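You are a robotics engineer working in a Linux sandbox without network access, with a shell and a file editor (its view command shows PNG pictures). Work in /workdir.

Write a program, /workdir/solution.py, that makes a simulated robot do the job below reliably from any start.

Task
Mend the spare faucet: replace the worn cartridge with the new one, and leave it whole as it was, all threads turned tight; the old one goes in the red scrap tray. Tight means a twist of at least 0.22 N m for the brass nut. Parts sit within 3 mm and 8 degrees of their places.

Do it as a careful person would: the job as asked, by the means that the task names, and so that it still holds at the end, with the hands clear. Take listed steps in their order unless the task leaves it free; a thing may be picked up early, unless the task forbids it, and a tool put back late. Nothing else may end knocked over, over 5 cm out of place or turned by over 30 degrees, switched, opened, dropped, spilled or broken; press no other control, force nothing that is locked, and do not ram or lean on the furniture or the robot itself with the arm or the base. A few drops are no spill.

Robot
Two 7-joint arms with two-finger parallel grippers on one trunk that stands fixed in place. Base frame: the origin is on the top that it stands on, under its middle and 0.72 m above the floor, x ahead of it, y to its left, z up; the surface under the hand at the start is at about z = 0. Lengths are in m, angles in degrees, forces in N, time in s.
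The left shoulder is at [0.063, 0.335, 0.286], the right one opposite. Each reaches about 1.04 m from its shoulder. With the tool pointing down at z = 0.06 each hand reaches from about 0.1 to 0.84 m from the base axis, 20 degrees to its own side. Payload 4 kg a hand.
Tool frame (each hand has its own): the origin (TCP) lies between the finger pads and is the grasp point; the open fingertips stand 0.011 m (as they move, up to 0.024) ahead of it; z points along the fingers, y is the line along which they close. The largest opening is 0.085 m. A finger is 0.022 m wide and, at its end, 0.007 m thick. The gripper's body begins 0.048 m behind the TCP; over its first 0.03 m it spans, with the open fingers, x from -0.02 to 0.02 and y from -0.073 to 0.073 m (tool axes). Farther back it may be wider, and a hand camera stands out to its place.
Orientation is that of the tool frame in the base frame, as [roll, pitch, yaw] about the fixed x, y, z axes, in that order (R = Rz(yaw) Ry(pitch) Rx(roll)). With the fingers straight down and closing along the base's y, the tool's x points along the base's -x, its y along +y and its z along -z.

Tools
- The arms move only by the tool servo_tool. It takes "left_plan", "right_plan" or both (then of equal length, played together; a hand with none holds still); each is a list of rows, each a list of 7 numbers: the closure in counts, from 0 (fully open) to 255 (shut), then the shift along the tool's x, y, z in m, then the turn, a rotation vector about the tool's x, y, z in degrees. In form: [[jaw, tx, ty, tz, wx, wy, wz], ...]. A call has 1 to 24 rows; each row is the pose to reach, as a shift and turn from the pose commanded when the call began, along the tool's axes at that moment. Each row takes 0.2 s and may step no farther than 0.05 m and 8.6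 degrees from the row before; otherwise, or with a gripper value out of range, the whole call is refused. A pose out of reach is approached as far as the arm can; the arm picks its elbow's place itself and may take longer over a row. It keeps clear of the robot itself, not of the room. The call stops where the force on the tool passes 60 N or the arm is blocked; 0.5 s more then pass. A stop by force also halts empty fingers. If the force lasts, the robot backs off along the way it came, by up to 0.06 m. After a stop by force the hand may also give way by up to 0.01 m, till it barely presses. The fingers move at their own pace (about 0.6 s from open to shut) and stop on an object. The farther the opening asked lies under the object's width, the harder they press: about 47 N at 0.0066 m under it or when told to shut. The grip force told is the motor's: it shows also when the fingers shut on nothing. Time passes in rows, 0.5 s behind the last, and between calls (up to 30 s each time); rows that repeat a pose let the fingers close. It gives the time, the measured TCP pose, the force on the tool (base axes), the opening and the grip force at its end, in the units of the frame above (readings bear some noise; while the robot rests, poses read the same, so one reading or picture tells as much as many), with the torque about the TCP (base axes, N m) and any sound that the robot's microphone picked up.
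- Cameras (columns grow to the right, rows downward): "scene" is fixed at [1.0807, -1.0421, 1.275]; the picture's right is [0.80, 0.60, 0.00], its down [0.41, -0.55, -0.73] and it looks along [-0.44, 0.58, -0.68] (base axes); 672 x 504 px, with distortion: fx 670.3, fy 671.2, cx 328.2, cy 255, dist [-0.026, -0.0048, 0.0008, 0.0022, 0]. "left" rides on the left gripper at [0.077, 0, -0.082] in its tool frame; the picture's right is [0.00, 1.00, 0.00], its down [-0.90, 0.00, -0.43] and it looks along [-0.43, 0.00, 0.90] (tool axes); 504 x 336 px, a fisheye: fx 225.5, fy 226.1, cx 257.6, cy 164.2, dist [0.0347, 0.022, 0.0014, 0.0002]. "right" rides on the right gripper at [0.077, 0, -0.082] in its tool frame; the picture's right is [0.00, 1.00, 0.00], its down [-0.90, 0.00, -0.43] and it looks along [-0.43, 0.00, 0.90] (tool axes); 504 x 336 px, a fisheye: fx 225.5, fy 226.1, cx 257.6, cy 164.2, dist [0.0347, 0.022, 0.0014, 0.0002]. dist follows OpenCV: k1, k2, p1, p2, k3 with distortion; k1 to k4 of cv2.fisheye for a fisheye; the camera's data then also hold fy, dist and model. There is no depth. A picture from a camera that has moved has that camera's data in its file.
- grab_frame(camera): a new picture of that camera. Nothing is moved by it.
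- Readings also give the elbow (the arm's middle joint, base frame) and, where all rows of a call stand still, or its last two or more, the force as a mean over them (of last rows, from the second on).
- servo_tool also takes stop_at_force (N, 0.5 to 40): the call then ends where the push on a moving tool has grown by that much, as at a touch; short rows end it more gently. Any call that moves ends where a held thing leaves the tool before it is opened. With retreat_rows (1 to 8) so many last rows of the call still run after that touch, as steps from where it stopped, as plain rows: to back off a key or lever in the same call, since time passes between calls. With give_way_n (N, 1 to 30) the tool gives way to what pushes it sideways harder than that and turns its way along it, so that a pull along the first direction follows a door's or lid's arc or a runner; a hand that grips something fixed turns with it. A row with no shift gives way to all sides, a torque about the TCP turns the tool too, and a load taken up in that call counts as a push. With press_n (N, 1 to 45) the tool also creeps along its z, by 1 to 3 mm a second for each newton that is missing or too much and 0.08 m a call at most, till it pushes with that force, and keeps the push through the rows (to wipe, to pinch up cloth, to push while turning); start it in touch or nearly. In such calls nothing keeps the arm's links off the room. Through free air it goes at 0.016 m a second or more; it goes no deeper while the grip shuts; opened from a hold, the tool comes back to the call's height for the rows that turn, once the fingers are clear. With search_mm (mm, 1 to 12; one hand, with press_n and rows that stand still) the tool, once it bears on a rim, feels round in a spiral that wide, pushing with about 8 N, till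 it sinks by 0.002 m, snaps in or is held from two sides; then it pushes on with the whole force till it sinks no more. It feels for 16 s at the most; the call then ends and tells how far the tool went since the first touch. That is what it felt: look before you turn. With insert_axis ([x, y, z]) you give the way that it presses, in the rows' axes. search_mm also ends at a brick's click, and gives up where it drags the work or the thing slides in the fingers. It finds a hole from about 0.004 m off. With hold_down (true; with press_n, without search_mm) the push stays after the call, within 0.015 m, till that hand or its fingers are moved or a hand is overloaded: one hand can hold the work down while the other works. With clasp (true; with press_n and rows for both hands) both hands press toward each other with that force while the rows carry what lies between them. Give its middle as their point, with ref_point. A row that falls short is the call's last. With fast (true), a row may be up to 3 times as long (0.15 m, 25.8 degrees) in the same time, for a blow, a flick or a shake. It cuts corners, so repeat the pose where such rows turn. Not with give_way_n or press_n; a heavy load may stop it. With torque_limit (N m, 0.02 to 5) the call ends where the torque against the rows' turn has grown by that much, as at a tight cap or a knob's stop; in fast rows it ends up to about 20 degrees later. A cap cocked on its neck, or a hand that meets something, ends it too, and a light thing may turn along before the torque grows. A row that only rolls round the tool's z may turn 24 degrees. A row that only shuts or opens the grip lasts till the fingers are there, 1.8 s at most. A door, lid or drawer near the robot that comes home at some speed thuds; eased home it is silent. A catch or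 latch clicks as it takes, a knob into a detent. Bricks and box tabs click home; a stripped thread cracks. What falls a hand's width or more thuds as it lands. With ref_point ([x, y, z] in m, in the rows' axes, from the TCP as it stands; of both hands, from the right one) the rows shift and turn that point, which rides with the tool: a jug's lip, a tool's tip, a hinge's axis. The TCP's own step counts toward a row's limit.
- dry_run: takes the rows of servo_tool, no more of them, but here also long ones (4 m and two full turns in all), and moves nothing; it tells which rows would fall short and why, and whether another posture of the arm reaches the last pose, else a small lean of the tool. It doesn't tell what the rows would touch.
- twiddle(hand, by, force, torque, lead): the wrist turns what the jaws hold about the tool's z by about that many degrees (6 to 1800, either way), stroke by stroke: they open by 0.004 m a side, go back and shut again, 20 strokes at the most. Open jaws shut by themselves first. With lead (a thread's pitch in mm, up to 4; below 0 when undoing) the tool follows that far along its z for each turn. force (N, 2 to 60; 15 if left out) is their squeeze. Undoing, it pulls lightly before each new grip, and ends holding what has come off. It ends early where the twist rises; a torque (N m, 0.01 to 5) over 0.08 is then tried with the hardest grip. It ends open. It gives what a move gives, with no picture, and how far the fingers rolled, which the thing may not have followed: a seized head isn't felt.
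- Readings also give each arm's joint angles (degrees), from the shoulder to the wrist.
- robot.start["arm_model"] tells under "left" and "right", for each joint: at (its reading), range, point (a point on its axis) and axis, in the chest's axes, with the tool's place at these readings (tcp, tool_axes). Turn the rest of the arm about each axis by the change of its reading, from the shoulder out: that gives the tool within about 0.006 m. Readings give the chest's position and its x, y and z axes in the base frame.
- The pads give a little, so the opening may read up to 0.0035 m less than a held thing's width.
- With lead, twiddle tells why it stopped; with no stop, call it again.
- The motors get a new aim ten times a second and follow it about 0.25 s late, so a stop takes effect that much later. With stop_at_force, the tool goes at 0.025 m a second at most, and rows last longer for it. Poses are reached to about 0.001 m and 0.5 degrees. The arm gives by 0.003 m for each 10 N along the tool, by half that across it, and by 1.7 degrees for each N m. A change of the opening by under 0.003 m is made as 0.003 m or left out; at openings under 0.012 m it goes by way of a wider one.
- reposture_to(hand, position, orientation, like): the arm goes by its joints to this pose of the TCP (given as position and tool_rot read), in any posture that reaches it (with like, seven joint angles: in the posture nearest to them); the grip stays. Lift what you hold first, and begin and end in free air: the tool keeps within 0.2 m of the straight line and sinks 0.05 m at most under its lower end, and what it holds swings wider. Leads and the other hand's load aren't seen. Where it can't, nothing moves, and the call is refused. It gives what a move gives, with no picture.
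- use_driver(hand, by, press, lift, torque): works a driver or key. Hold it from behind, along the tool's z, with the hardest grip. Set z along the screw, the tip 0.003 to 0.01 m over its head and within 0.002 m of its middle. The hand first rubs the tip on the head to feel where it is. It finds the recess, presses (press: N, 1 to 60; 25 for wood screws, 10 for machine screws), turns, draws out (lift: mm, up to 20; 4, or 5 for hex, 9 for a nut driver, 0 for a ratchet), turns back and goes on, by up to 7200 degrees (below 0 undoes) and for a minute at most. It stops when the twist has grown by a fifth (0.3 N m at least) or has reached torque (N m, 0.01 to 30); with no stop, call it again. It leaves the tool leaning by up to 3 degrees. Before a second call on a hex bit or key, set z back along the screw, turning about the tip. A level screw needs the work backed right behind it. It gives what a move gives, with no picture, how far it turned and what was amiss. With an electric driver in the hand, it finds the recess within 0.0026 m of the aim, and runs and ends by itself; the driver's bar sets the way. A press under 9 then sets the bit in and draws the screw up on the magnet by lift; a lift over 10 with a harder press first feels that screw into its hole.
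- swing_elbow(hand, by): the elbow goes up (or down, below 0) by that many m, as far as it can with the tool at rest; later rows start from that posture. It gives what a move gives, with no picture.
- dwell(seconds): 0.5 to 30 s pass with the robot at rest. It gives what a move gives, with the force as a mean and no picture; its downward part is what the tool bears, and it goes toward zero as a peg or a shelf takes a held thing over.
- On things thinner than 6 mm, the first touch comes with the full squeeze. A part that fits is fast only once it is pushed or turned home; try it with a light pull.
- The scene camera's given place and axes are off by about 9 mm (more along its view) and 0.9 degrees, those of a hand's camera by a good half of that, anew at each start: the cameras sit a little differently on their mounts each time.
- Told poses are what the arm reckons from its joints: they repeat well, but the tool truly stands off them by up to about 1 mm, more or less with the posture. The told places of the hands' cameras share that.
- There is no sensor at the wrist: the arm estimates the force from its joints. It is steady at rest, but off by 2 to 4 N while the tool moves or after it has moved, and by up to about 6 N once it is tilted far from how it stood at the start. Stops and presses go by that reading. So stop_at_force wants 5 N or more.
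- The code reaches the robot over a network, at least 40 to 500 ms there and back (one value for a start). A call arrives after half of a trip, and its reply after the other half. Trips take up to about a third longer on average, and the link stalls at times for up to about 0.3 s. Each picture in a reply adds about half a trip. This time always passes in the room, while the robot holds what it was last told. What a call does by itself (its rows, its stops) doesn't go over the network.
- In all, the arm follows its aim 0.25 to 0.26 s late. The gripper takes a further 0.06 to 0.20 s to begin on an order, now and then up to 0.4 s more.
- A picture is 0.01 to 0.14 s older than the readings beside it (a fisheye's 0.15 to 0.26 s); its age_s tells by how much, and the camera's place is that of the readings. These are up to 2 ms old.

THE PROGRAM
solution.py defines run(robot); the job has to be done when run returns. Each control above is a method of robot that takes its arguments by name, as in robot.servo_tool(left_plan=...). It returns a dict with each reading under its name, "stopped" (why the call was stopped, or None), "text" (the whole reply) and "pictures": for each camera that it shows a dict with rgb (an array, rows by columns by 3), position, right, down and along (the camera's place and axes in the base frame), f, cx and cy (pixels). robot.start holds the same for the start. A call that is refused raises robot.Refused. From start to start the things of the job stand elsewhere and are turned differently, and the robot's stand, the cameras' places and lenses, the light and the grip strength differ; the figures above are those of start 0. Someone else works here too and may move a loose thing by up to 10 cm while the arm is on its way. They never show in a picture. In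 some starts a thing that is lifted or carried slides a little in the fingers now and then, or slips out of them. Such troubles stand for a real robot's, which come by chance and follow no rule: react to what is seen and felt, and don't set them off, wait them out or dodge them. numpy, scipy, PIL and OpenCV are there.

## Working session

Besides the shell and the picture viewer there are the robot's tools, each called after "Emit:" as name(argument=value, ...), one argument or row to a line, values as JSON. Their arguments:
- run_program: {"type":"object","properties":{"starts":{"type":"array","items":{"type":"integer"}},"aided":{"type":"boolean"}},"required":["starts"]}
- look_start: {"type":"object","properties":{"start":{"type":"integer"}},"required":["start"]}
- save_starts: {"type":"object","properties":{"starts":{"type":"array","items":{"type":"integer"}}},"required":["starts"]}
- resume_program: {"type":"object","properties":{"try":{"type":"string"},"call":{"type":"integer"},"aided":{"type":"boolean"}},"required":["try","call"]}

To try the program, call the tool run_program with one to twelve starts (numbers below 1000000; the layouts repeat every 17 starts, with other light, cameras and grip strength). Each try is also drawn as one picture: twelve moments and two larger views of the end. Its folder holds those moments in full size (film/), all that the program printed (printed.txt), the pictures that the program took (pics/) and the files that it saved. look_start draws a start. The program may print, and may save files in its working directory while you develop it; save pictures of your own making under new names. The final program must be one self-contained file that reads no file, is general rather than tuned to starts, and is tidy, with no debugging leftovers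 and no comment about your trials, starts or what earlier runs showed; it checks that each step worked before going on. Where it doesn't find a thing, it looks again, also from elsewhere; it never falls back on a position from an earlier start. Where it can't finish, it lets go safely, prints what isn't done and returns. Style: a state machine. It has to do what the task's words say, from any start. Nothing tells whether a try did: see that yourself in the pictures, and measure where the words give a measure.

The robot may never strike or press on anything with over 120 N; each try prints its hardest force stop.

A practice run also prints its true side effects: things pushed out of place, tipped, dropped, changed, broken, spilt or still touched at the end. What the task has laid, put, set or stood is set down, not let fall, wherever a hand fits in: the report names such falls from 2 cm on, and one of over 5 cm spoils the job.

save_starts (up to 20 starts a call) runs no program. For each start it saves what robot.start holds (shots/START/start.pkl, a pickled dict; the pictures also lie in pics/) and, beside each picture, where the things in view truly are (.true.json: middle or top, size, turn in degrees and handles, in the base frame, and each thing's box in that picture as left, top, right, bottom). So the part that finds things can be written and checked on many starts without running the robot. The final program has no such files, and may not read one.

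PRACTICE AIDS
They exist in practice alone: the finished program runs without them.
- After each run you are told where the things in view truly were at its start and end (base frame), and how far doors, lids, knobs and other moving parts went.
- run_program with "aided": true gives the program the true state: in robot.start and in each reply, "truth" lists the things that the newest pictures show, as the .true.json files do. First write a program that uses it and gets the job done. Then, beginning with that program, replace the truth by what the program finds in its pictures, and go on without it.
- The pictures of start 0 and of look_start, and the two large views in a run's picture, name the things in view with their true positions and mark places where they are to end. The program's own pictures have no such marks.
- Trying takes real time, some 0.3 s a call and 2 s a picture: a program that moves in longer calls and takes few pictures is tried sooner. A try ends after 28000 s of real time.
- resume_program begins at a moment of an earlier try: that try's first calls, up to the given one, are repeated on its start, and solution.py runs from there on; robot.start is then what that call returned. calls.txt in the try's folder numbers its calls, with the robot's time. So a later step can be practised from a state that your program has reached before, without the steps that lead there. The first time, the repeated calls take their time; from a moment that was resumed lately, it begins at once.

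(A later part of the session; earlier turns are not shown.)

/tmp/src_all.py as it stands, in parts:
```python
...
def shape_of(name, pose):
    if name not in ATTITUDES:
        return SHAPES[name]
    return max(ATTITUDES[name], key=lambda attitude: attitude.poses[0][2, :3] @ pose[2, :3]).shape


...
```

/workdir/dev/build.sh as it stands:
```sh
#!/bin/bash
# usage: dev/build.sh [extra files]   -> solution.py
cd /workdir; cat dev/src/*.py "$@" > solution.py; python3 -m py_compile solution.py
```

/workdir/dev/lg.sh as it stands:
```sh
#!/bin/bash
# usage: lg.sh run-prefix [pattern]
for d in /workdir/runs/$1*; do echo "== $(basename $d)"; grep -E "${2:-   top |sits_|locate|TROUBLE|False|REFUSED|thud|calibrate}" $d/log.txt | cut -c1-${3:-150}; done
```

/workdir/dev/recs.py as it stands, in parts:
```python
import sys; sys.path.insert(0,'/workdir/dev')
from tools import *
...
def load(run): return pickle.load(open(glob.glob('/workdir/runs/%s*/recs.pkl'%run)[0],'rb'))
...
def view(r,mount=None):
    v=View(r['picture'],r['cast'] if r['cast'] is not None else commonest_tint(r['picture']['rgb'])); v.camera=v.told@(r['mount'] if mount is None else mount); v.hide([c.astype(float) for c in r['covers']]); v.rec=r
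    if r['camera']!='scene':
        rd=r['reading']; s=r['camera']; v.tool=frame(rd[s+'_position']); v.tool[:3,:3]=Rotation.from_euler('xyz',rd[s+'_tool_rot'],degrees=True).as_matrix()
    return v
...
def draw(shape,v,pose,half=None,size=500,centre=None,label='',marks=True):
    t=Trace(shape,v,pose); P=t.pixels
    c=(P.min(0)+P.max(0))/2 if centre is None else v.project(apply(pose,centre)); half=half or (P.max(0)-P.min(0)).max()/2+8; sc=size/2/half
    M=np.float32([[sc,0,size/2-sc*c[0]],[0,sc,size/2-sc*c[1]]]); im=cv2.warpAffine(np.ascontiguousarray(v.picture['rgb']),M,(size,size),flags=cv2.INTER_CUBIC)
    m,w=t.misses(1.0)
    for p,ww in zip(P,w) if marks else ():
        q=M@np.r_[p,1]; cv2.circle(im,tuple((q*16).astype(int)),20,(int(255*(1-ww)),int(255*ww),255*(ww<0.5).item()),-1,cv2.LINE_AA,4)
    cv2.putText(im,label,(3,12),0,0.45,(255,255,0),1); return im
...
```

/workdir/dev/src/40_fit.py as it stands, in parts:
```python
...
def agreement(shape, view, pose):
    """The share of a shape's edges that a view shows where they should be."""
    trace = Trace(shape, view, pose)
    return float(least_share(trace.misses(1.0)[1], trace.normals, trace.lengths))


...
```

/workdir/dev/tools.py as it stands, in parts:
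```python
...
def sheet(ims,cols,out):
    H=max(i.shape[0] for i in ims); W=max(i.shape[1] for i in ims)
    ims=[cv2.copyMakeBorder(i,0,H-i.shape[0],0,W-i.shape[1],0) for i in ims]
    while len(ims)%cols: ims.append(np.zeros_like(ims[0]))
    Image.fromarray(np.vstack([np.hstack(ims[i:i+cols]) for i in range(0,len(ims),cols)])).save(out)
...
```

```bash
cd /workdir && cat > dev/ps.py <<'E'
import sys,glob; sys.path.insert(0,'/workdir/dev')
from tools import *
run,a,b=sys.argv[1],int(sys.argv[2]),int(sys.argv[3])
fs=[f for f in sorted(glob.glob('/workdir/runs/%s*/pics/*.png'%run)) if a<=int(f.split('/')[-1].split('_')[0])<=b]
ims=[]
for f in fs:
    im=np.array(Image.open(f).convert('RGB')); cv2.putText(im,f.split('/')[-1],(3,14),0,0.5,(255,255,0),1); ims.append(im)
sheet(ims,int(sys.argv[4]) if len(sys.argv)>4 else 3,'/tmp/s.png')
E
python3 dev/ps.py 046_start185 451 474; sed -n 395,425p runs/046_start185/calls.txt
```

```text
395 869.2 s servo_tool
396 874.2 s servo_tool
397 876.5 s servo_tool
398 878.3 s servo_tool
399 886.7 s reposture_to
400 886.9 s grab_frame
401 892.5 s reposture_to
402 892.7 s grab_frame
403 898.2 s reposture_to
404 898.5 s grab_frame
405 904.0 s reposture_to
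406 904.3 s grab_frame
407 914.0 s reposture_to
408 914.2 s grab_frame
409 915.7 s servo_tool
410 917.6 s servo_tool
411 921.1 s servo_tool
412 922.8 s dwell
413 924.2 s servo_tool
414 926.7 s servo_tool
415 933.1 s reposture_to
416 933.3 s grab_frame
417 938.9 s reposture_to
418 939.1 s grab_frame
419 944.7 s reposture_to
420 944.9 s grab_frame
421 950.5 s reposture_to
422 950.7 s grab_frame
423 952.9 s dwell
424 954.0 s servo_tool
425 956.5 s servo_tool
```

View /tmp/s.png

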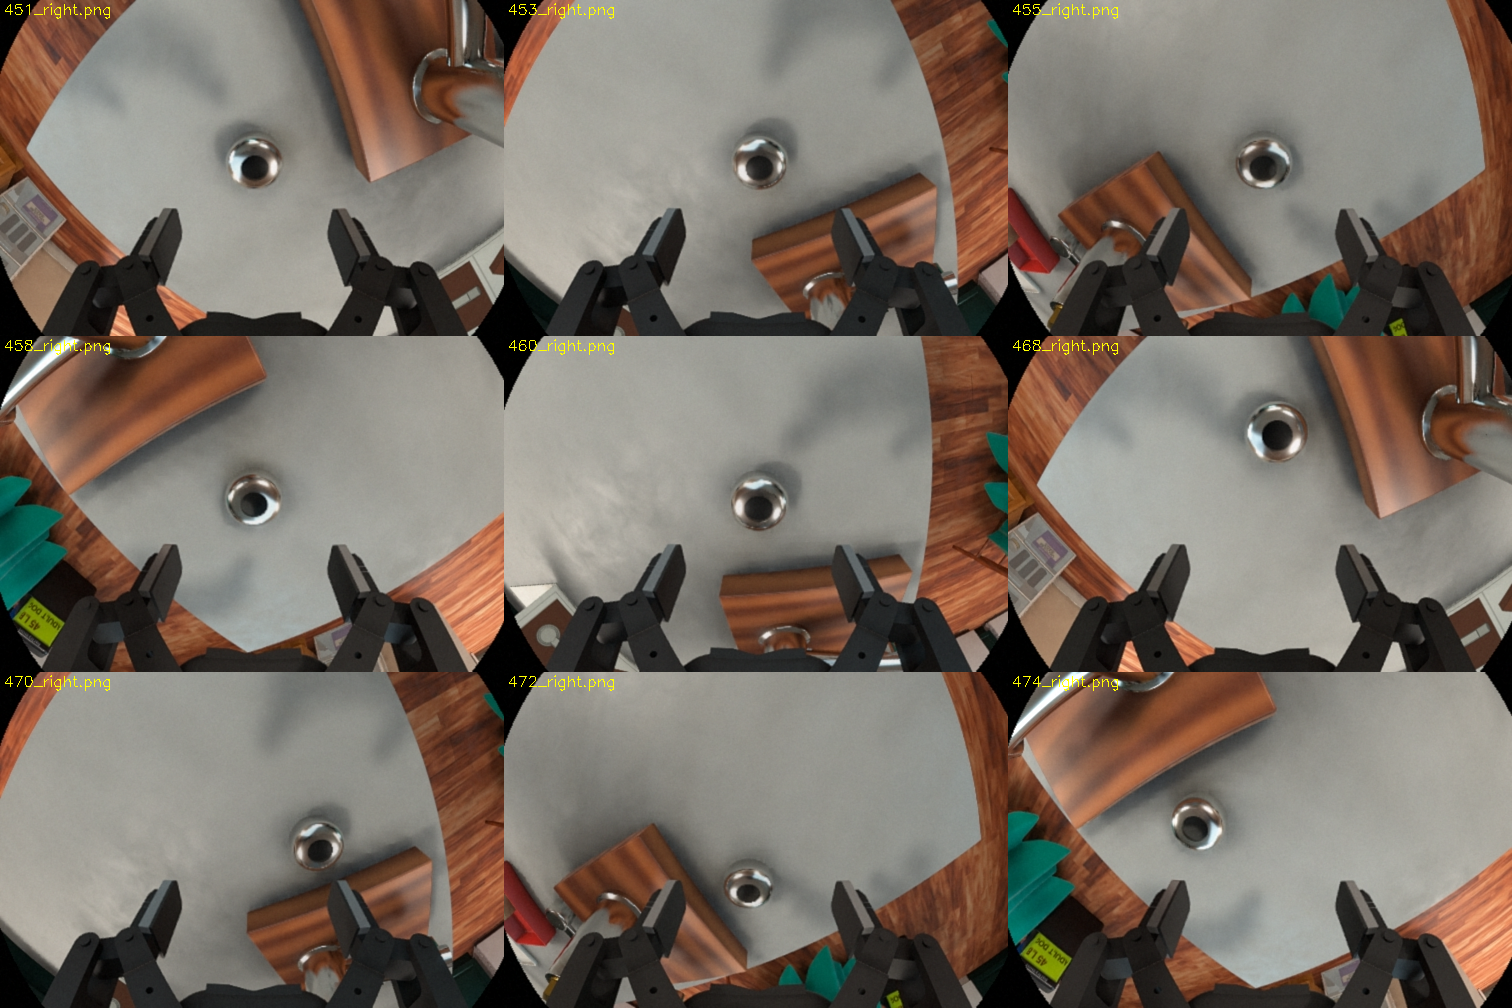

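```bash
cd /workdir && cp solution.py dev/clean_046.py && echo "SEED,COUNT,PLAN,SHARE,TIP=0,2,None,None,0.3" > /tmp/p.py && dev/build.sh dev/debug.py dev/exp_drop.py /tmp/p.py
```

```text
(no output)
```

Emit:
run_program(
  starts=[172,184,193,194,195,196],
  aided=true,
)

```text
start 172: the program ran to its end; ended at 1535 s after 640 calls; force stops 0; side effects: none; picture: runs/047_start172/film.png
truly, at the start (base frame, m): spare faucet body middle [0.208, -0.155, 0.066], turned -86.0 degrees; new cartridge middle [0.171, 0.217, 0.045], turned -104.0 degrees; chrome dome middle [0.248, -0.153, 0.143], turned -86.0 degrees; chrome handle middle [0.212, -0.155, 0.173], turned -86.0 degrees; fct scrap top [0.136, 0.059, 0.004], turned -85.0 degrees; faucet leaflet middle [0.494, 0.084, 0.133], turned -105.0 degrees
truly, at the end (base frame, m): spare faucet body middle [0.208, -0.155, 0.066], turned -86.0 degrees; brass nut middle [0.248, -0.153, 0.135], turned 62.0 degrees; chrome dome middle [0.248, -0.153, 0.143], turned 144.0 degrees; chrome handle middle [0.213, -0.155, 0.173], turned -87.0 degrees; worn cartridge middle [0.14, 0.06, 0.045], turned 150.0 degrees; fct scrap top [0.136, 0.059, 0.004], turned -85.0 degrees
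DROP ('nut', 'deliver') [ 0.34 -0.19  0.19]
deliver: emulated slip
DROP ('dome', 'deliver') [ 0.36 -0.31  0.13]
deliver: emulated slip
fetch: the right arm was stopped: stopped in row 7 (right hand): the held thing left the tool; the commanded pose is now the measured one
The faucet is mended.
t 1535 calls 638 cpu 69 worker right troubles 3

start 184: the program ran to its end; ended at 1712 s after 521 calls; force stops 0; side effects: none; picture: runs/047_start184/film.png
truly, at the start (base frame, m): spare faucet body middle [0.396, -0.493, 0.066], turned -69.0 degrees; new cartridge middle [0.064, -0.106, 0.045], turned -44.0 degrees; chrome dome middle [0.433, -0.479, 0.143], turned -69.0 degrees; chrome handle middle [0.4, -0.492, 0.173], turned -69.0 degrees; fct scrap top [0.23, -0.183, 0.004], turned -62.0 degrees; faucet leaflet middle [0.402, 0.047, 0.133], turned -52.0 degrees; red scrap tray middle [0.23, -0.183, 0.018], turned -62.0 degrees
truly, at the end (base frame, m): spare faucet body middle [0.396, -0.494, 0.066], turned -70.0 degrees; new cartridge middle [0.064, -0.106, 0.045], turned -44.0 degrees; chrome dome middle [0.433, -0.48, 0.143], turned -70.0 degrees; chrome handle middle [0.63, -0.504, 0.017], turned 4.0 degrees; worn cartridge middle [0.434, -0.481, 0.129], turned -70.0 degrees; fct scrap top [0.23, -0.183, 0.004], turned -62.0 degrees; screwdriver bit middle [0.52, 0.654, 0.161], turned to 0.0 degrees (shut 0.0, open 360.0); cordless screwdriver middle [0.449, 0.725, 0.161], turned -45.0 degrees; sanding block middle [0.544, 0.757, 0.155], turned 135.0 degrees
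truly, parts that move: screwdriver bit turns from 0 (shut) to 360 (open) degrees: 0 at the start, 0 to 0 on the way, 0 at the end
DROP ('handle', 'park') [ 0.43 -0.48  0.22]
park: emulated slip
take_off: the handle is not on the faucet
look_again: the handle is not found
fetch: the jaws are 8.1 mm apart, not 5.0 mm
fetch: the jaws are 8.1 mm apart, not 5.0 mm
fetch: the jaws are 8.1 mm apart, not 5.0 mm
fetch: the jaws are 8.1 mm apart, not 5.0 mm
fetch: the jaws are 8.1 mm apart, not 5.0 mm
fetch: the jaws are 8.1 mm apart, not 5.0 mm
fetch: the jaws are 8.1 mm apart, not 5.0 mm
fetch: the jaws are 8.1 mm apart, not 5.0 mm
fetch: the jaws are 8.1 mm apart, not 5.0 mm
fetch: the jaws are 8.1 mm apart, not 5.0 mm
fetch: the jaws are 8.1 mm apart, not 5.0 mm
fetch: the jaws are 8.1 mm apart, not 5.0 mm
fetch: the jaws are 8.1 mm apart, not 5.0 mm
fetch: the jaws are 8.1 mm apart, not 5.0 mm
fetch: the jaws are 8.1 mm apart, not 5.0 mm
fetch: the jaws are 8.1 mm apart, not 5.0 mm
fetch: the jaws are 8.1 mm apart, not 5.0 mm
Not done: take off the dome, take off the nut, take off the worn cartridge, scrap the worn cartridge, fit the new cartridge, fit the nut, fit the dome, fit the handle
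t 1712 calls 521 cpu 387 worker right troubles 20

start 193: the program ran to its end; ended at 1467 s after 570 calls; force stops 0; side effects: none; picture: runs/047_start193/film.png
truly, at the start (base frame, m): spare faucet body middle [0.227, -0.124, 0.066], turned -137.0 degrees; new cartridge middle [0.189, 0.321, 0.045], turned -78.0 degrees; chrome dome middle [0.254, -0.153, 0.143], turned -137.0 degrees; chrome handle middle [0.23, -0.127, 0.173], turned -137.0 degrees; fct scrap top [0.155, 0.144, 0.004], turned -36.0 degrees; faucet leaflet middle [0.547, -0.01, 0.133], turned -76.0 degrees; red scrap tray middle [0.155, 0.144, 0.018], turned -36.0 degrees
truly, at the end (base frame, m): spare faucet body middle [0.227, -0.124, 0.066], turned -137.0 degrees; brass nut middle [0.254, -0.154, 0.135], turned 65.0 degrees; chrome dome middle [0.254, -0.154, 0.143], turned -142.0 degrees; chrome handle middle [0.23, -0.128, 0.173], turned -138.0 degrees; worn cartridge middle [0.159, 0.15, 0.045], turned 149.0 degrees; fct scrap top [0.155, 0.144, 0.004], turned -36.0 degrees
DROP ('handle', 'park') [ 0.39 -0.28  0.16]
park: emulated slip
DROP ('nut', 'deliver') [ 0.32 -0.19  0.19]
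deliver: emulated slip
The faucet is mended.
t 1467 calls 568 cpu 58 worker right troubles 2

start 194: the program ran to its end; ended at 1712 s after 681 calls; force stops 0; side effects: none; picture: runs/047_start194/film.png
truly, at the start (base frame, m): spare faucet body middle [0.334, 0.098, 0.066], turned 166.0 degrees; new cartridge middle [0.752, 0.124, 0.045], turned 159.0 degrees; chrome dome middle [0.325, 0.059, 0.143], turned 166.0 degrees; chrome handle middle [0.333, 0.094, 0.173], turned 166.0 degrees; fct scrap top [0.552, 0.144, 0.004], turned -33.0 degrees; red scrap tray middle [0.552, 0.144, 0.018], turned -33.0 degrees; faucet leaflet middle [0.552, -0.198, 0.133], turned 176.0 degrees
truly, at the end (base frame, m): spare faucet body middle [0.335, 0.098, 0.066], turned 167.0 degrees; chrome dome middle [0.326, 0.059, 0.143], turned -162.0 degrees; chrome handle middle [0.334, 0.094, 0.173], turned 167.0 degrees; worn cartridge middle [0.559, 0.141, 0.045], turned 179.0 degrees; fct scrap top [0.552, 0.144, 0.004], turned -33.0 degrees; pine drawer box middle [0.27, -0.77, 0.179], turned 180.0 degrees
truly, parts that move: second nail slides from 0 (shut) to 17 (open) mm: 0 at the start, 0 to 0 on the way, 0 at the end; first nail slides from 0 (shut) to 17 (open) mm: 0 at the start, 0 to 0 on the way, 0 at the end
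fetch: the jaws are 0.0 mm apart, not 40.5 mm
fetch: the nut is not where it was
DROP ('nut', 'deliver') [0.51 0.3  0.1 ]
deliver: emulated slip
DROP ('dome', 'deliver') [0.16 0.08 0.14]
deliver: emulated slip
The faucet is mended.
t 1712 calls 680 cpu 71 worker left troubles 4

start 195: the program ran to its end; ended at 1611 s after 621 calls; force stops 0; side effects: none; picture: runs/047_start195/film.png
truly, at the start (base frame, m): spare faucet body middle [0.617, -0.031, 0.066], turned 6.0 degrees; new cartridge middle [0.204, -0.12, 0.045], turned -2.0 degrees; chrome dome middle [0.613, 0.008, 0.143], turned 6.0 degrees; chrome handle middle [0.617, -0.027, 0.173], turned 6.0 degrees; fct scrap top [0.338, -0.174, 0.004], turned -91.0 degrees; faucet leaflet middle [0.484, 0.227, 0.133], turned -3.0 degrees; red scrap tray middle [0.338, -0.174, 0.018], turned -91.0 degrees; white spares tray middle [0.202, -0.12, 0.006], turned -2.0 degrees
truly, at the end (base frame, m): spare faucet body middle [0.617, -0.031, 0.066], turned 6.0 degrees; new cartridge middle [0.333, -0.14, 0.022], turned -91.0 degrees; brass nut middle [0.451, 0.01, 0.011], turned 116.0 degrees; chrome dome middle [-0.181, 0.179, 0.011], turned 25.0 degrees; chrome handle middle [0.472, -0.195, 0.017], turned -14.0 degrees; worn cartridge middle [0.329, -0.172, 0.045], turned -59.0 degrees; fct scrap top [0.337, -0.174, 0.004], turned -90.0 degrees
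truly, parts that move: first nail slides from 0 (shut) to 17 (open) mm: 0 at the start, 0 to 0 on the way, 0 at the end
park: the dome is not in its place
DROP ('worn cartridge', 'scrap') [ 0.58 -0.02  0.22]
scrap: emulated slip
DROP ('new cartridge', 'deliver') [ 0.39 -0.12  0.19]
deliver: emulated slip
nudge: the new cartridge cannot be reached
nudge: the new cartridge cannot be reached
nudge: the new cartridge cannot be reached
nudge: the new cartridge cannot be reached
nudge: the new cartridge cannot be reached
nudge: the new cartridge cannot be reached
nudge: the new cartridge cannot be reached
nudge: the new cartridge cannot be reached
nudge: the new cartridge cannot be reached
nudge: the new cartridge cannot be reached
nudge: the new cartridge cannot be reached
nudge: the new cartridge cannot be reached
nudge: the new cartridge cannot be reached
nudge: the new cartridge cannot be reached
nudge: the new cartridge cannot be reached
nudge: the new cartridge cannot be reached
nudge: the new cartridge cannot be reached
Not done: fit the new cartridge, fit the nut, fit the dome, fit the handle
t 1611 calls 621 cpu 97 worker left troubles 20

start 196: the program ran to its end; ended at 1524 s after 605 calls; force stops 0; side effects: none; picture: runs/047_start196/film.png
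truly, at the start (base frame, m): spare faucet body middle [0.266, -0.196, 0.066], turned -67.0 degrees; new cartridge middle [0.186, 0.199, 0.045], turned -120.0 degrees; chrome dome middle [0.303, -0.18, 0.143], turned -67.0 degrees; chrome handle middle [0.27, -0.194, 0.173], turned -67.0 degrees; fct scrap top [0.186, 0.023, 0.004], turned -161.0 degrees; faucet leaflet middle [0.566, -0.052, 0.133], turned -96.0 degrees
truly, at the end (base frame, m): spare faucet body middle [0.266, -0.197, 0.066], turned -67.0 degrees; new cartridge middle [0.304, -0.182, 0.129], turned -67.0 degrees; chrome dome middle [0.303, -0.181, 0.143], turned -66.0 degrees; chrome handle middle [0.27, -0.194, 0.173], turned -69.0 degrees; worn cartridge middle [0.181, 0.027, 0.02], turned 12.0 degrees; fct scrap top [0.186, 0.023, 0.004], turned -161.0 degrees
park: the right arm was stopped: stopped in row 1 (right hand): the held thing left the tool; the commanded pose is now the measured one
DROP ('worn cartridge', 'scrap') [ 0.24 -0.03  0.19]
scrap: emulated slip
scrap: the worn cartridge is not in its place
DROP ('handle', 'deliver') [ 0.4  -0.34  0.13]
deliver: emulated slip
The faucet is mended.
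t 1524 calls 605 cpu 87 worker right troubles 4
```

```bash
cd /workdir; dev/lg.sh 047_start184 'locate|TROUBLE|DROP|^ *[0-9.]+ [A-Z_]+ n' 170 | head -40;  dev/lg.sh 047_start195 'locate|TROUBLE|DROP|confirm|^ *[0-9.]+ [A-Z_]+ n' 170 | head -80
```

```text
== 047_start184
   0.0 SURVEY n 0 cpu 0
  72.2 HOLD_BOARD n 23 cpu 4
 112.2 TAKE_OFF n 37 cpu 4
 123.5 PULL_OFF n 43 cpu 4
 148.6 PARK n 56 cpu 4
 157.8   DROP ('handle', 'park') [ 0.433 -0.478  0.222] f 0.0
 162.5   TROUBLE emulated slip
 162.5 RECOVER n 62 cpu 4
 165.2 RELEASE_BOARD n 64 cpu 5
 182.8 HOLD_BOARD n 70 cpu 5
 224.5 TAKE_OFF n 86 cpu 5
 234.5   TROUBLE the handle is not on the faucet
 234.5 RECOVER n 91 cpu 5
 236.1 RELEASE_BOARD n 92 cpu 5
 254.1 LOOK_AGAIN n 98 cpu 5
 274.9   locate handle 4 NONE sc 0.05 0.17 0.12 0.09 0.11 rec 22 cpu 1
 307.3   locate handle 4 NONE sc 0.04 0.18 0.33 0.20 0.25 0.33 0.25 rec 26 cpu 37
 368.5   locate handle 4 NONE sc 0.04 0.36 0.45 0.32 0.23 0.21 0.25 rec 30 cpu 29
 428.2   locate handle 4 NONE sc 0.00 0.30 0.39 0.34 0.37 0.22 0.39 rec 34 cpu 26
 485.2   locate handle 4 NONE sc 0.02 0.28 0.37 0.22 0.29 0.27 0.36 rec 38 cpu 46
 546.4   locate handle 4 NONE sc 0.04 0.34 0.32 0.29 0.32 0.37 0.37 rec 42 cpu 52
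 607.6   locate handle 4 NONE sc 0.05 0.33 0.30 0.34 0.25 0.32 0.22 rec 46 cpu 59
 668.8   locate handle 4 NONE sc 0.05 0.27 0.35 0.20 0.25 0.34 0.35 rec 50 cpu 50
 668.8   TROUBLE the handle is not found
 668.8 RECOVER n 162 cpu 306
 700.6 LOOK_AGAIN n 163 cpu 306
 731.6   locate handle 4 NONE sc 0.06 0.13 0.19 0.17 0.09 rec 54 cpu 2
 764.5   locate handle 4 err[-34.9 -16.6 32.0|1.7] TILT90 at [0.606, -0.475, 0.021] tilt 90 sc 0.03 0.28 0.34 0.21 0.48 0.23 0.19 rec 58 cpu 44
 825.8   locate handle 4 err[-36.1 -16.8 32.0|1.3] TILT90 at [0.604, -0.475, 0.021] tilt 90 sc 0.48 0.50 0.32 0.28 0.26 rec 62 cpu 2
 825.8 FETCH n 187 cpu 354
 858.8   locate handle 4 err[-36.1 -17.0 32.0|1.4] TILT90 at [0.604, -0.475, 0.021] tilt 90 sc 0.47 0.49 0.34 0.29 0.20 rec 66 cpu 2
 878.1   TROUBLE the jaws are 8.1 mm apart, not 5.0 mm
 878.1 RECOVER n 202 cpu 356
 883.6 FETCH n 205 cpu 356
 909.3   locate handle 4 err[-35.1 -17.3 32.0|0.8] TILT90 at [0.603, -0.476, 0.021] tilt 90 sc 0.48 0.46 0.39 0.29 0.23 rec 71 cpu 2
 927.6   TROUBLE the jaws are 8.1 mm apart, not 5.0 mm
 927.6 RECOVER n 220 cpu 358
 933.1 FETCH n 223 cpu 358
 958.7   locate handle 4 err[-35.3 -16.4 32.0|0.6] TILT90 at [0.602, -0.477, 0.021] tilt 90 sc 0.51 0.49 0.36 0.28 0.23 rec 76 cpu 2
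== 047_start195
   0.0 SURVEY n 0 cpu 0
 109.6 LOOK_AGAIN n 31 cpu 4
 135.7   locate faucet 4 err[-0.5 -0.2 0.0|-0.3] at [0.612, 0.009, 0.0] tilt 0 sc 0.75 0.75 rec 19 cpu 0
 135.7 HOLD_BOARD n 40 cpu 5
 143.9   confirm faucet True err[-0.5 -0.2 0.0|-0.3] ag 0.69 rec 19
 152.3   confirm faucet True err[-0.5 -0.2 0.0|-0.3] ag 0.71 rec 20
 165.6 TAKE_OFF n 51 cpu 5
 167.9   confirm faucet True err[-0.5 -0.2 0.0|-0.3] ag 0.72 rec 21
 174.0 PULL_OFF n 56 cpu 5
 182.7   confirm faucet True err[-0.5 -0.2 0.0|-0.3] ag 0.81 rec 22
 209.6 PARK n 77 cpu 6
 225.0   confirm handle True err[-0.7 0.4 0.0|0.1] ag 0.73 rec 23
 225.0 TAKE_OFF n 85 cpu 8
 234.1   confirm faucet True err[-0.5 -0.2 0.0|-0.3] ag 0.74 rec 24
 243.8 PULL_OFF n 93 cpu 8
 249.5   confirm faucet True err[-0.5 -0.2 0.0|-0.3] ag 0.78 rec 25
 267.8 PARK n 106 cpu 9
 300.0   confirm dome False err[14.6 5.3 0.0|-2.9] ag 0.31 rec 26
 300.0   TROUBLE the dome is not in its place
 300.0 RECOVER n 116 cpu 16
 305.1 RELEASE_BOARD n 119 cpu 16
 317.5 LOOK_AGAIN n 123 cpu 16
 348.4   locate dome 4 err[-0.6 -0.0 0.0|-23.5] at [-0.181, 0.179, 0.0] tilt 0 sc 0.21 0.78 0.37 0.33 rec 31 cpu 0
 348.4 HOLD_BOARD n 131 cpu 17
 366.4   confirm faucet True err[-0.5 -0.2 0.0|-0.3] ag 0.70 rec 31
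 374.9   confirm faucet True err[-0.5 -0.2 0.0|-0.3] ag 0.72 rec 32
 390.7 TAKE_OFF n 146 cpu 18
 393.2   confirm faucet True err[-0.5 -0.2 0.0|-0.3] ag 0.75 rec 33
 405.0 UNSCREW n 153 cpu 19
 412.9   confirm faucet True err[-0.5 -0.2 0.0|-0.3] ag 0.73 rec 34
 541.5 PULL_OFF n 233 cpu 19
 545.6   confirm faucet True err[-0.5 -0.2 0.0|-0.3] ag 0.76 rec 35
 564.8 PARK n 247 cpu 19
 564.8 RELEASE_BOARD n 247 cpu 62
 607.2 PARK n 251 cpu 62
 621.4   confirm nut True err[0.4 0.9 0.0|-117.8] ag 0.77 rec 36
 621.4 HOLD_BOARD n 259 cpu 62
 625.8   confirm faucet True err[-0.5 -0.2 0.0|-0.3] ag 0.68 rec 37
 637.4   confirm faucet True err[-0.5 -0.2 0.0|-0.3] ag 0.70 rec 38
 653.2 TAKE_OFF n 271 cpu 62
 654.1   confirm faucet True err[-0.5 -0.2 0.0|-0.3] ag 0.69 rec 39
 662.5 PULL_OFF n 277 cpu 63
 667.1   confirm faucet True err[-0.5 -0.2 0.0|-0.3] ag 0.72 rec 40
 700.1 RELEASE_BOARD n 300 cpu 64
 712.7 DELIVER n 303 cpu 64
 712.7 SCRAP n 303 cpu 64
 714.3   DROP ('worn cartridge', 'scrap') [ 0.582 -0.02   0.216] f 0.1
 718.5   TROUBLE emulated slip
 718.5 RECOVER n 307 cpu 64
 723.8 LOOK_AGAIN n 311 cpu 64
 750.3   locate worn cartridge 4 err[-0.6 0.0 -0.5|179.9] at [0.561, -0.046, 0.033] tilt 0 sc 0.07 0.52 0.21 rec 45 cpu 1
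 785.3   locate worn cartridge 4 err[-0.3 0.6 -0.5|-179.3] at [0.561, -0.046, 0.033] tilt 0 sc 0.59 0.54 0.20 rec 49 cpu 1
 785.3 FETCH n 331 cpu 66
 821.5   locate worn cartridge 4 err[-0.4 0.6 -0.5|-178.1] at [0.561, -0.046, 0.033] tilt 0 sc 0.62 0.54 0.22 rec 53 cpu 1
 837.3   confirm worn cartridge True err[-0.4 0.6 -0.5|-178.1] ag 0.62 rec 53
 850.7 DELIVER n 352 cpu 69
 850.7 SCRAP n 352 cpu 69
 852.9   confirm red tray True err[-3.9 -8.1 0.0|-179.0] ag 0.83 rec 54
 863.4   confirm worn cartridge True err[-0.2 0.2 -3.0|179.0] ag 0.58 rec 55
 863.4 LOOK_AGAIN n 361 cpu 69
 882.6   locate faucet 4 err[-0.1 0.7 0.0|-0.5] at [0.613, 0.009, 0.0] tilt 0 sc 0.76 0.76 rec 60 cpu 1
 882.6 FETCH n 369 cpu 70
 913.1   locate new cartridge 4 err[-0.1 0.2 0.9|3.2] at [0.203, -0.12, 0.005] tilt 0 sc 0.56 0.55 0.08 rec 64 cpu 1
 918.1   confirm new cartridge True err[-0.1 0.2 0.9|3.2] ag 0.42 rec 64
 928.9 DELIVER n 384 cpu 71
 930.7   DROP ('new cartridge', 'deliver') [ 0.393 -0.122  0.194] f 0.4
 935.1   TROUBLE emulated slip
 935.1 RECOVER n 388 cpu 71
 940.9 LOOK_AGAIN n 392 cpu 71
 968.3   locate new cartridge 4 err[-2.0 2.6 26.2|-92.0] TILT90 at [0.336, -0.137, 0.024] tilt 90 sc 0.06 0.40 0.08 rec 69 cpu 1
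 968.3 FETCH n 401 cpu 73
 999.3   locate new cartridge 4 err[-1.5 3.3 26.6|-90.4] TILT90 at [0.336, -0.138, 0.025] tilt 90 sc 0.45 0.45 0.14 rec 73 cpu 1
 999.3 NUDGE n 409 cpu 74
1013.2   TROUBLE the new cartridge cannot be reached
1013.2 RECOVER n 412 cpu 74
1014.8 FETCH n 413 cpu 74
1036.7   locate new cartridge 4 err[-1.5 2.9 26.2|-91.0] TILT90 at [0.336, -0.138, 0.024] tilt 90 sc 0.40 0.40 0.06 rec 77 cpu 1
1036.7 NUDGE n 422 cpu 75
1050.5   TROUBLE the new cartridge cannot be reached
```

View /workdir/runs/047_start195/film.png

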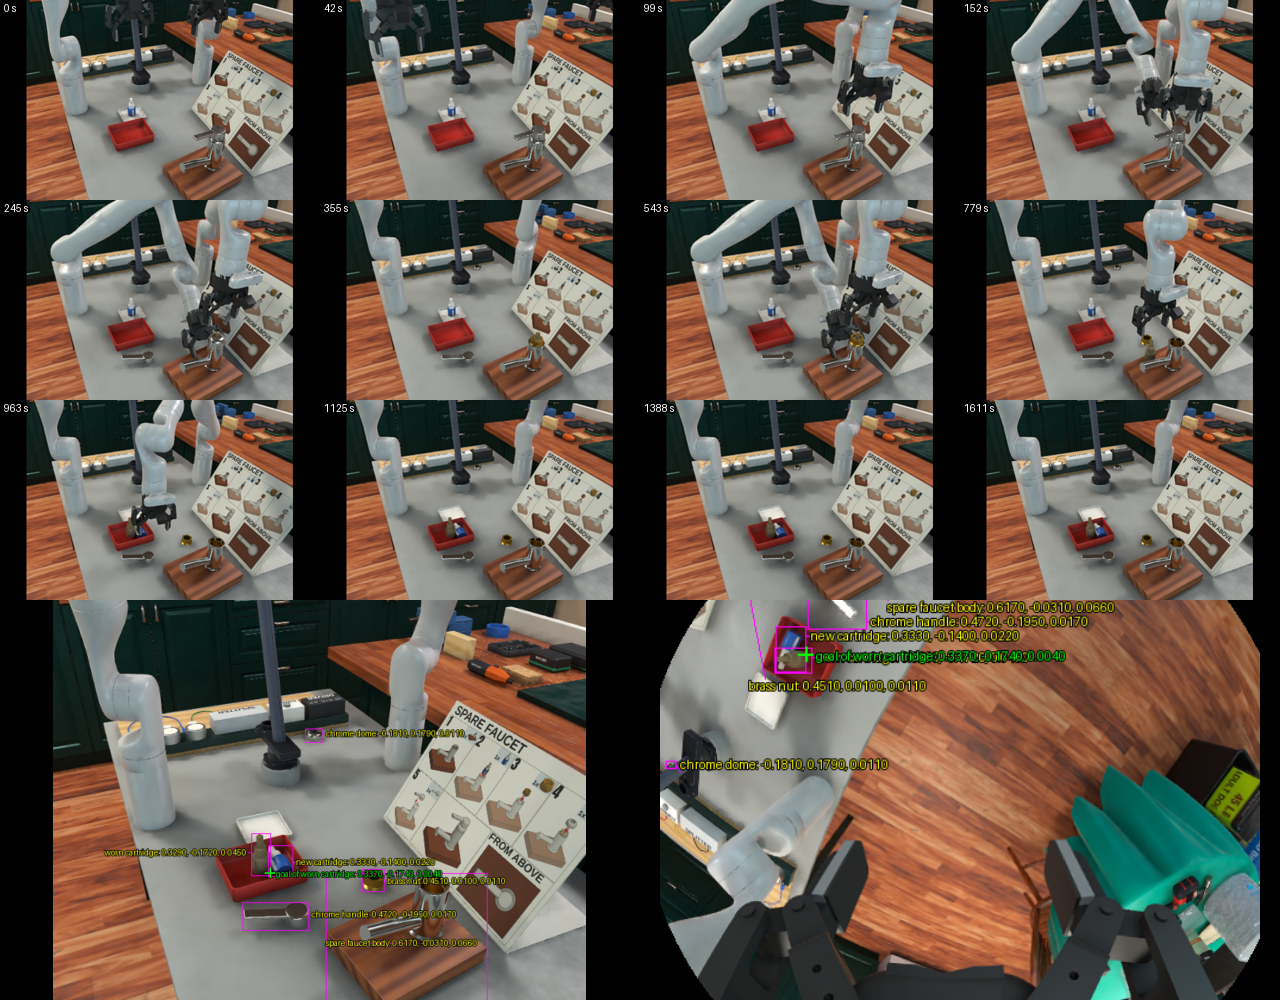

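```bash
cd /workdir && dev/build.sh && cat > /tmp/t.py <<'E'
import sys,time; sys.path.insert(0,'/workdir/dev')
from recs import *
R=load('047_start184')
ims=[]
for k in (62,63,64,65,66):
    r=R[k]; v=view(r); pose=R[66]['things']['handle']; sh=shape_of('handle',pose)
    ims+= [draw(sh,v,pose,size=370,label='%d %.2f'%(k,agreement(sh,v,pose)))]
    ims+= [draw(sh,v,pose,size=370,marks=False)]
sheet(ims[:8],4,'/tmp/s.png'); print(R[66]['truth']['chrome handle'])
E
python3 /tmp/t.py; cat dev/src/30_view.py dev/src/40_fit.py
```

```text
{'name': 'chrome handle', 'centre': [0.633, -0.504, 0.017], 'size': [0.042, 0.113, 0.035], 'yaw': -18.0, 'tilt': 90, 'foot_top_z': [-0.011, 0.044]}


# ---------------------------------------------------------------- pictures

FISHEYE_LIMIT = np.radians(64)


def ramp(values, low, high):
    return np.clip((values - low) / (high - low), 0, 1)


def sample(image, pixels, method=cv2.INTER_LINEAR):
    """The image's values at pixels of any shape."""
    flat = np.nan_to_num(pixels, nan=-9).clip(-9, 9999).reshape(-1, 2).astype(np.float32)
    rows = np.resize(flat, (len(flat) // 500 + 1, 500, 2))
    values = cv2.remap(image, rows, None, method, borderMode=cv2.BORDER_REPLICATE)
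    return values.reshape(-1, *image.shape[2:])[:len(flat)].reshape(pixels.shape[:-1] + image.shape[2:])


def tints(rgb):
    """The brightness of the well exposed pixels, and their log ratios of red and of blue to green."""
    pixels = cv2.blur(rgb.astype(np.float32), (5, 5))[::3, ::3].reshape(-1, 3) + 1
    pixels = pixels[(pixels.max(axis=1) > 60) & (pixels.max(axis=1) < 252)]
    return pixels[:, 1], np.log(pixels[:, ::2] / pixels[:, 1:2])


def commonest_tint(rgb):
    """The tint of the grey table, which shows the camera's colour cast."""
    counts, edges, _ = np.histogram2d(*tints(rgb)[1].T, bins=120, range=[(-0.6, 0.6)] * 2)
    counts = cv2.GaussianBlur(counts, (0, 0), 1.5)
    return edges[list(np.unravel_index(counts.argmax(), counts.shape))] + 0.005


class View:
    """A picture, its camera's pose, and maps of what its colours stand for."""

    def __init__(self, picture, cast):
        self.picture = picture
        self.told = frame(picture["position"])
        self.told[:3, :3] = Rotation.from_matrix(np.c_[picture["right"], picture["down"], picture["along"]]).as_matrix()
        self.camera = self.told
        self.depth = np.full(picture["rgb"].shape[:2], 9, np.float32)
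        brightness, tint = tints(picture["rgb"])
        neutral = brightness[np.linalg.norm(tint - cast, axis=1) < 0.05]
        table = np.exp([cast[0], 0, cast[1]]) * (np.median(neutral) if len(neutral) > 200 else 170)
        self.rgb = (picture["rgb"] / table).astype(np.float32)
        self.slopes, self.lines = self.edge_maps()
        self.maps = {**self.colour_maps(), "edges": cv2.GaussianBlur(np.linalg.norm(self.lines, axis=2), (0, 0), 6)}

    def edge_maps(self):
        """The slopes of the colours, and the lines that they form as directions with their angle doubled."""
        smooth = cv2.GaussianBlur(self.rgb, (0, 0), 0.6)
        x, y = (cv2.Scharr(smooth, -1, *way, scale=1 / 32) for way in ((1, 0), (0, 1)))
        tensor = np.dstack([np.sum(each, axis=2) for each in (x * x - y * y, 2 * x * y, x * x + y * y)])
        tensor = cv2.GaussianBlur(tensor / (tensor[..., 2:] + 0.003), (0, 0), 1.3)
        return np.dstack([x, y]), tensor[..., :2] / (tensor[..., 2:] + 0.25)

    def colour_maps(self):
        red, green, blue = np.log(cv2.GaussianBlur(self.rgb, (0, 0), 0.7) + 0.04).transpose(2, 0, 1)
        warm, cool, light = red - green, blue - green, self.rgb.mean(axis=2)
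        return {
            "grey": ramp(np.hypot(warm, cool), 0.2, 0.12) * ramp(light, 0.3, 0.45),
            "wood": ramp(warm, 0.12, 0.25) * ramp(cool + 0.2 * warm, 0.02, -0.06) * ramp(cool + 1.6 * warm, -0.2, 0.0),
            "red": ramp(warm, 0.25, 0.5) * ramp(cool + 0.2 * warm, -0.04, 0.06),
            "blue": ramp(blue - red, 0.2, 0.5) * ramp(cool, 0.1, 0.25) * ramp(self.rgb[..., 2], 0.25, 0.4),
            "brass": ramp(cool, -0.25, -0.5) * ramp(cool + 1.6 * warm, 0.0, -0.2),
        }

    def project(self, points, camera=None):
        """Pixels of points; NaN for those that the lens does not take in."""
        camera = self.camera if camera is None else camera
        x, y, z = np.moveaxis((points - camera[:3, 3]) @ camera[:3, :3], -1, 0)
        k = self.picture["dist"]
        if self.picture["model"] == "fisheye":
            radius = np.hypot(x, y) + 1e-9
            angle = np.arctan2(radius, z)
            scale = angle * np.polyval([*k[::-1], 1], angle ** 2) / radius
            scale = np.where(angle < FISHEYE_LIMIT, scale, np.nan)
            u, v = x * scale, y * scale
        else:
            z = np.where(z > np.hypot(x, y), z, np.nan)
            x, y = x / z, y / z
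            r2 = x * x + y * y
            scale = np.polyval([k[4], k[1], k[0], 1], r2)
            u = x * scale + 2 * k[2] * x * y + k[3] * (r2 + 2 * x * x)
            v = y * scale + 2 * k[3] * x * y + k[2] * (r2 + 2 * y * y)
        return np.stack([self.picture["f"] * u + self.picture["cx"], self.picture["fy"] * v + self.picture["cy"]], -1)

    def distance(self, points):
        return np.linalg.norm(points - self.camera[:3, 3], axis=-1)

    def hide(self, bodies):
        """Mark as not seen what lies behind these convex bodies, each given by its corners."""
        for corners in bodies:
            pixels = self.project(corners)
            pixels = pixels[~np.isnan(pixels[:, 0])]
            if len(pixels) > 2:
                cover = np.full_like(self.depth, 9)
                cv2.fillConvexPoly(cover, cv2.convexHull(pixels.round().astype(np.int32)), self.distance(corners).min())
                self.depth = np.minimum(self.depth, cover)

    def sees(self, pixels, distance):
        """Whether what is this far off at these pixels is in the picture and not hidden."""
        height, width = self.depth.shape
        inside = np.all((pixels > 2) & (pixels < (width - 3, height - 3)), axis=-1)
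        return inside & (sample(self.depth, pixels, cv2.INTER_NEAREST) > distance)


# ---------------------------------------------------------------- fitting a shape to the edges in pictures

FAIR_SLOPE = 0.05
MOUNT_SPREAD = np.array([0.004, 0.004, 0.007, 0.4, 0.4, 0.4])
FROM_NEAR = (3, 2, 1.5, 1, 1, 0.8)
FROM_AFAR = (9, 7, 5, 4) + FROM_NEAR


def doubled(normals):
    """Directions with their angle doubled, so that opposite ones are alike."""
    x, y = normals.T
    return np.c_[x * x - y * y, 2 * x * y]


class Trace:
    """The edges of a shape that one view should show; the points are in the shape's frame."""

    def __init__(self, shape, view, pose):
        self.view = view
        eye = apply(inverse(pose), view.camera[:3, 3])
        pieces = []
        for solid in (solid for solid in shape if solid.shows):
            points, steps, outward, outline = solid.edges(eye)
            seen = outline if solid.colour else np.ones(len(points), bool)
            for other in (other for other in shape if other is not solid):
                seen = seen & ~other.hides(points, eye)
            pieces.append([each[seen] for each in (points, steps, outward, np.full(len(points), solid.colour or ""),
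                                                   np.full(len(points), solid.shows))])
        points, steps, outward, colours, shows = map(np.concatenate, zip(*pieces))
        pixels, ahead, beside = view.project(apply(pose, [points, points + steps, points + outward / 1000]))
        lengths = np.linalg.norm(ahead - pixels, axis=1)
        normals = (ahead - pixels)[:, ::-1] * (1, -1) / (lengths[:, None] + 1e-9)
        normals *= np.sign(np.sum(normals * (beside - pixels), axis=1))[:, None]
        distances = np.linalg.norm(points - eye, axis=1)
        kept = view.sees(pixels, distances) & (lengths > 0.2) & np.isfinite(normals[:, 0])
        self.points, self.colours, self.pixels, self.normals, self.lengths, self.distances = (
            each[kept] for each in (points, colours, pixels, normals, lengths * shows, distances))

    def profiles(self, offsets):
        """At these distances outside each point: the picture's slope, and how much of an edge that is (0 to 1)."""
        view, normals = self.view, self.normals[:, None]
        at = self.pixels[:, None] + offsets[:, None] * normals
        slopes = sample(view.slopes, at)
        across = np.linalg.norm(slopes[..., :3] * normals[..., :1] + slopes[..., 3:] * normals[..., 1:], axis=-1)
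        strength = across / (across + FAIR_SLOPE) * (across / (np.linalg.norm(slopes, axis=-1) + 1e-6)) ** 8
        for colour in set(self.colours) - {""}:
            rows = self.colours == colour
            inner, outer = (sample(view.maps[colour], at[rows] + side * normals[rows]) for side in (-2.5, 2.5))
            strength[rows] *= np.clip(inner - outer, 0, 1)
        return across, strength * view.sees(at, self.distances[:, None])

    def misses(self, blur):
        """How far outside each point its edge lies, in pixels, and how surely."""
        offsets = np.arange(-2.5 * blur - 1, 2.5 * blur + 1.01, 0.5)
        across, strength = self.profiles(offsets)
        before, here, after = across[:, :-2], across[:, 1:-1], across[:, 2:]
        peaks = (here > before) & (here >= after)
        places = offsets[1:-1] + 0.25 * peaks * (after - before) / np.maximum(2 * here - before - after, 1e-9)
        weights = peaks * strength[:, 1:-1] ** 2 * np.exp(-0.5 * (places / blur) ** 2)
        total = weights.sum(axis=1)
        return np.sum(weights * places, axis=1) / (total + 1e-9), total / (total + 0.05)


def nudged(pose, change):
    """A pose shifted along the base's axes, and turned about them through its own origin."""
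    return frame(pose[:3, 3] + change[:3], change[3:]) @ frame(-pose[:3, 3]) @ pose


def fit(shape, views, pose, spread, blurs=FROM_NEAR, calibrate=False):
    """Move a pose, by about the spread (m and degrees), till the shape's edges lie on those in the views.

    With calibrate, the views' camera is moved on its mount as well.
    """
    spread = np.r_[spread, MOUNT_SPREAD * calibrate]
    units = np.diag(spread)[spread > 0]
    state = np.zeros(len(units))
    cameras = {view: view.camera for view in views}

    def placed(view, values):
        change = values @ units
        return nudged(pose, change[:6]), cameras[view] @ frame(change[6:9], change[9:])

    def outward(trace, values):
        T, camera = placed(trace.view, values)
        return np.sum((trace.view.project(apply(T, trace.points), camera) - trace.pixels) * trace.normals, axis=1)

    for blur in blurs:
        stiffness, pull = np.eye(len(units)), -state
        for view in views:
            trace = Trace(shape, view, placed(view, state)[0])
            misses, sureness = trace.misses(blur)
            slopes = np.nan_to_num([outward(trace, state + step) * 100 for step in np.eye(len(units)) / 100])
            weights = sureness * trace.lengths / blur ** 2
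            stiffness += slopes * weights @ slopes.T
            pull = pull + slopes @ (weights * (misses - outward(trace, state)))
        state = state + np.linalg.solve(stiffness, pull)
        for view in views:
            view.camera = placed(view, state)[1]
    return nudged(pose, (state @ units)[:6])


def least_share(values, normals, weights):
    """The mean of values on a shape's edges, taken across the direction in which it is least."""
    across = weights * (circle(1, 0, 12)[:6, :2] @ normals.T) ** 2
    return np.min(values @ across.T / (across.sum(axis=1) + 5), axis=-1)


def agreement(shape, view, pose):
    """The share of a shape's edges that a view shows where they should be."""
    trace = Trace(shape, view, pose)
    return float(least_share(trace.misses(1.0)[1], trace.normals, trace.lengths))


def scan(shape, view, pose, shifts):
    """For each shift of a pose, how well the shape's edges line up with the lines in a view."""
    trace = Trace(shape, view, frame(shifts.mean(axis=0)) @ pose)
    length = trace.lengths.sum()
    if length < 30:
        return np.zeros(len(shifts))
    picks = np.searchsorted(np.cumsum(trace.lengths), np.arange(0.5, 40) / 40 * length)
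    points = apply(pose, trace.points[picks]) + shifts[:, None]
    pixels = view.project(points)
    likeness = np.sum(sample(view.lines, pixels) * doubled(trace.normals[picks]), axis=-1)
    return least_share(likeness * view.sees(pixels, view.distance(points)), trace.normals[picks], length / 40)


TILE = 0.048


def hunt(attitudes, views, middle, reach, floor):
    """Poses in which a part may rest within reach of a place, the likeliest first; floor gives the heights there."""
    steps, count = np.arange(-7.5, 8) * TILE / 16, round(reach / TILE)
    centres = spots(*[np.arange(-count, count + 1) * TILE] * 2, 0)
    found = []
    for centre in centres[np.linalg.norm(centres, axis=1) <= reach + TILE / 4]:
        shifts = middle + centre + spots(steps, steps, 0)
        shifts[:, 2] = floor(shifts)
        busy = np.median([sample(view.maps["edges"], view.project(shifts + 0.015 * UP)) for view in views], axis=0)
        shifts = shifts[busy > 0.1]
        for attitude in attitudes if len(shifts) else ():
            scores = np.array([[scan(attitude.shape, view, pose, shifts) for view in views] for pose in attitude.poses])
            scores = np.sort(scores, axis=1)[:, -3:].mean(axis=1)
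            i, j = np.unravel_index(scores.argmax(), scores.shape)
            found.append((scores[i, j], frame(shifts[j]) @ attitude.poses[i]))
    return [pose for _, pose in sorted(found, key=lambda pair: -pair[0])]
```

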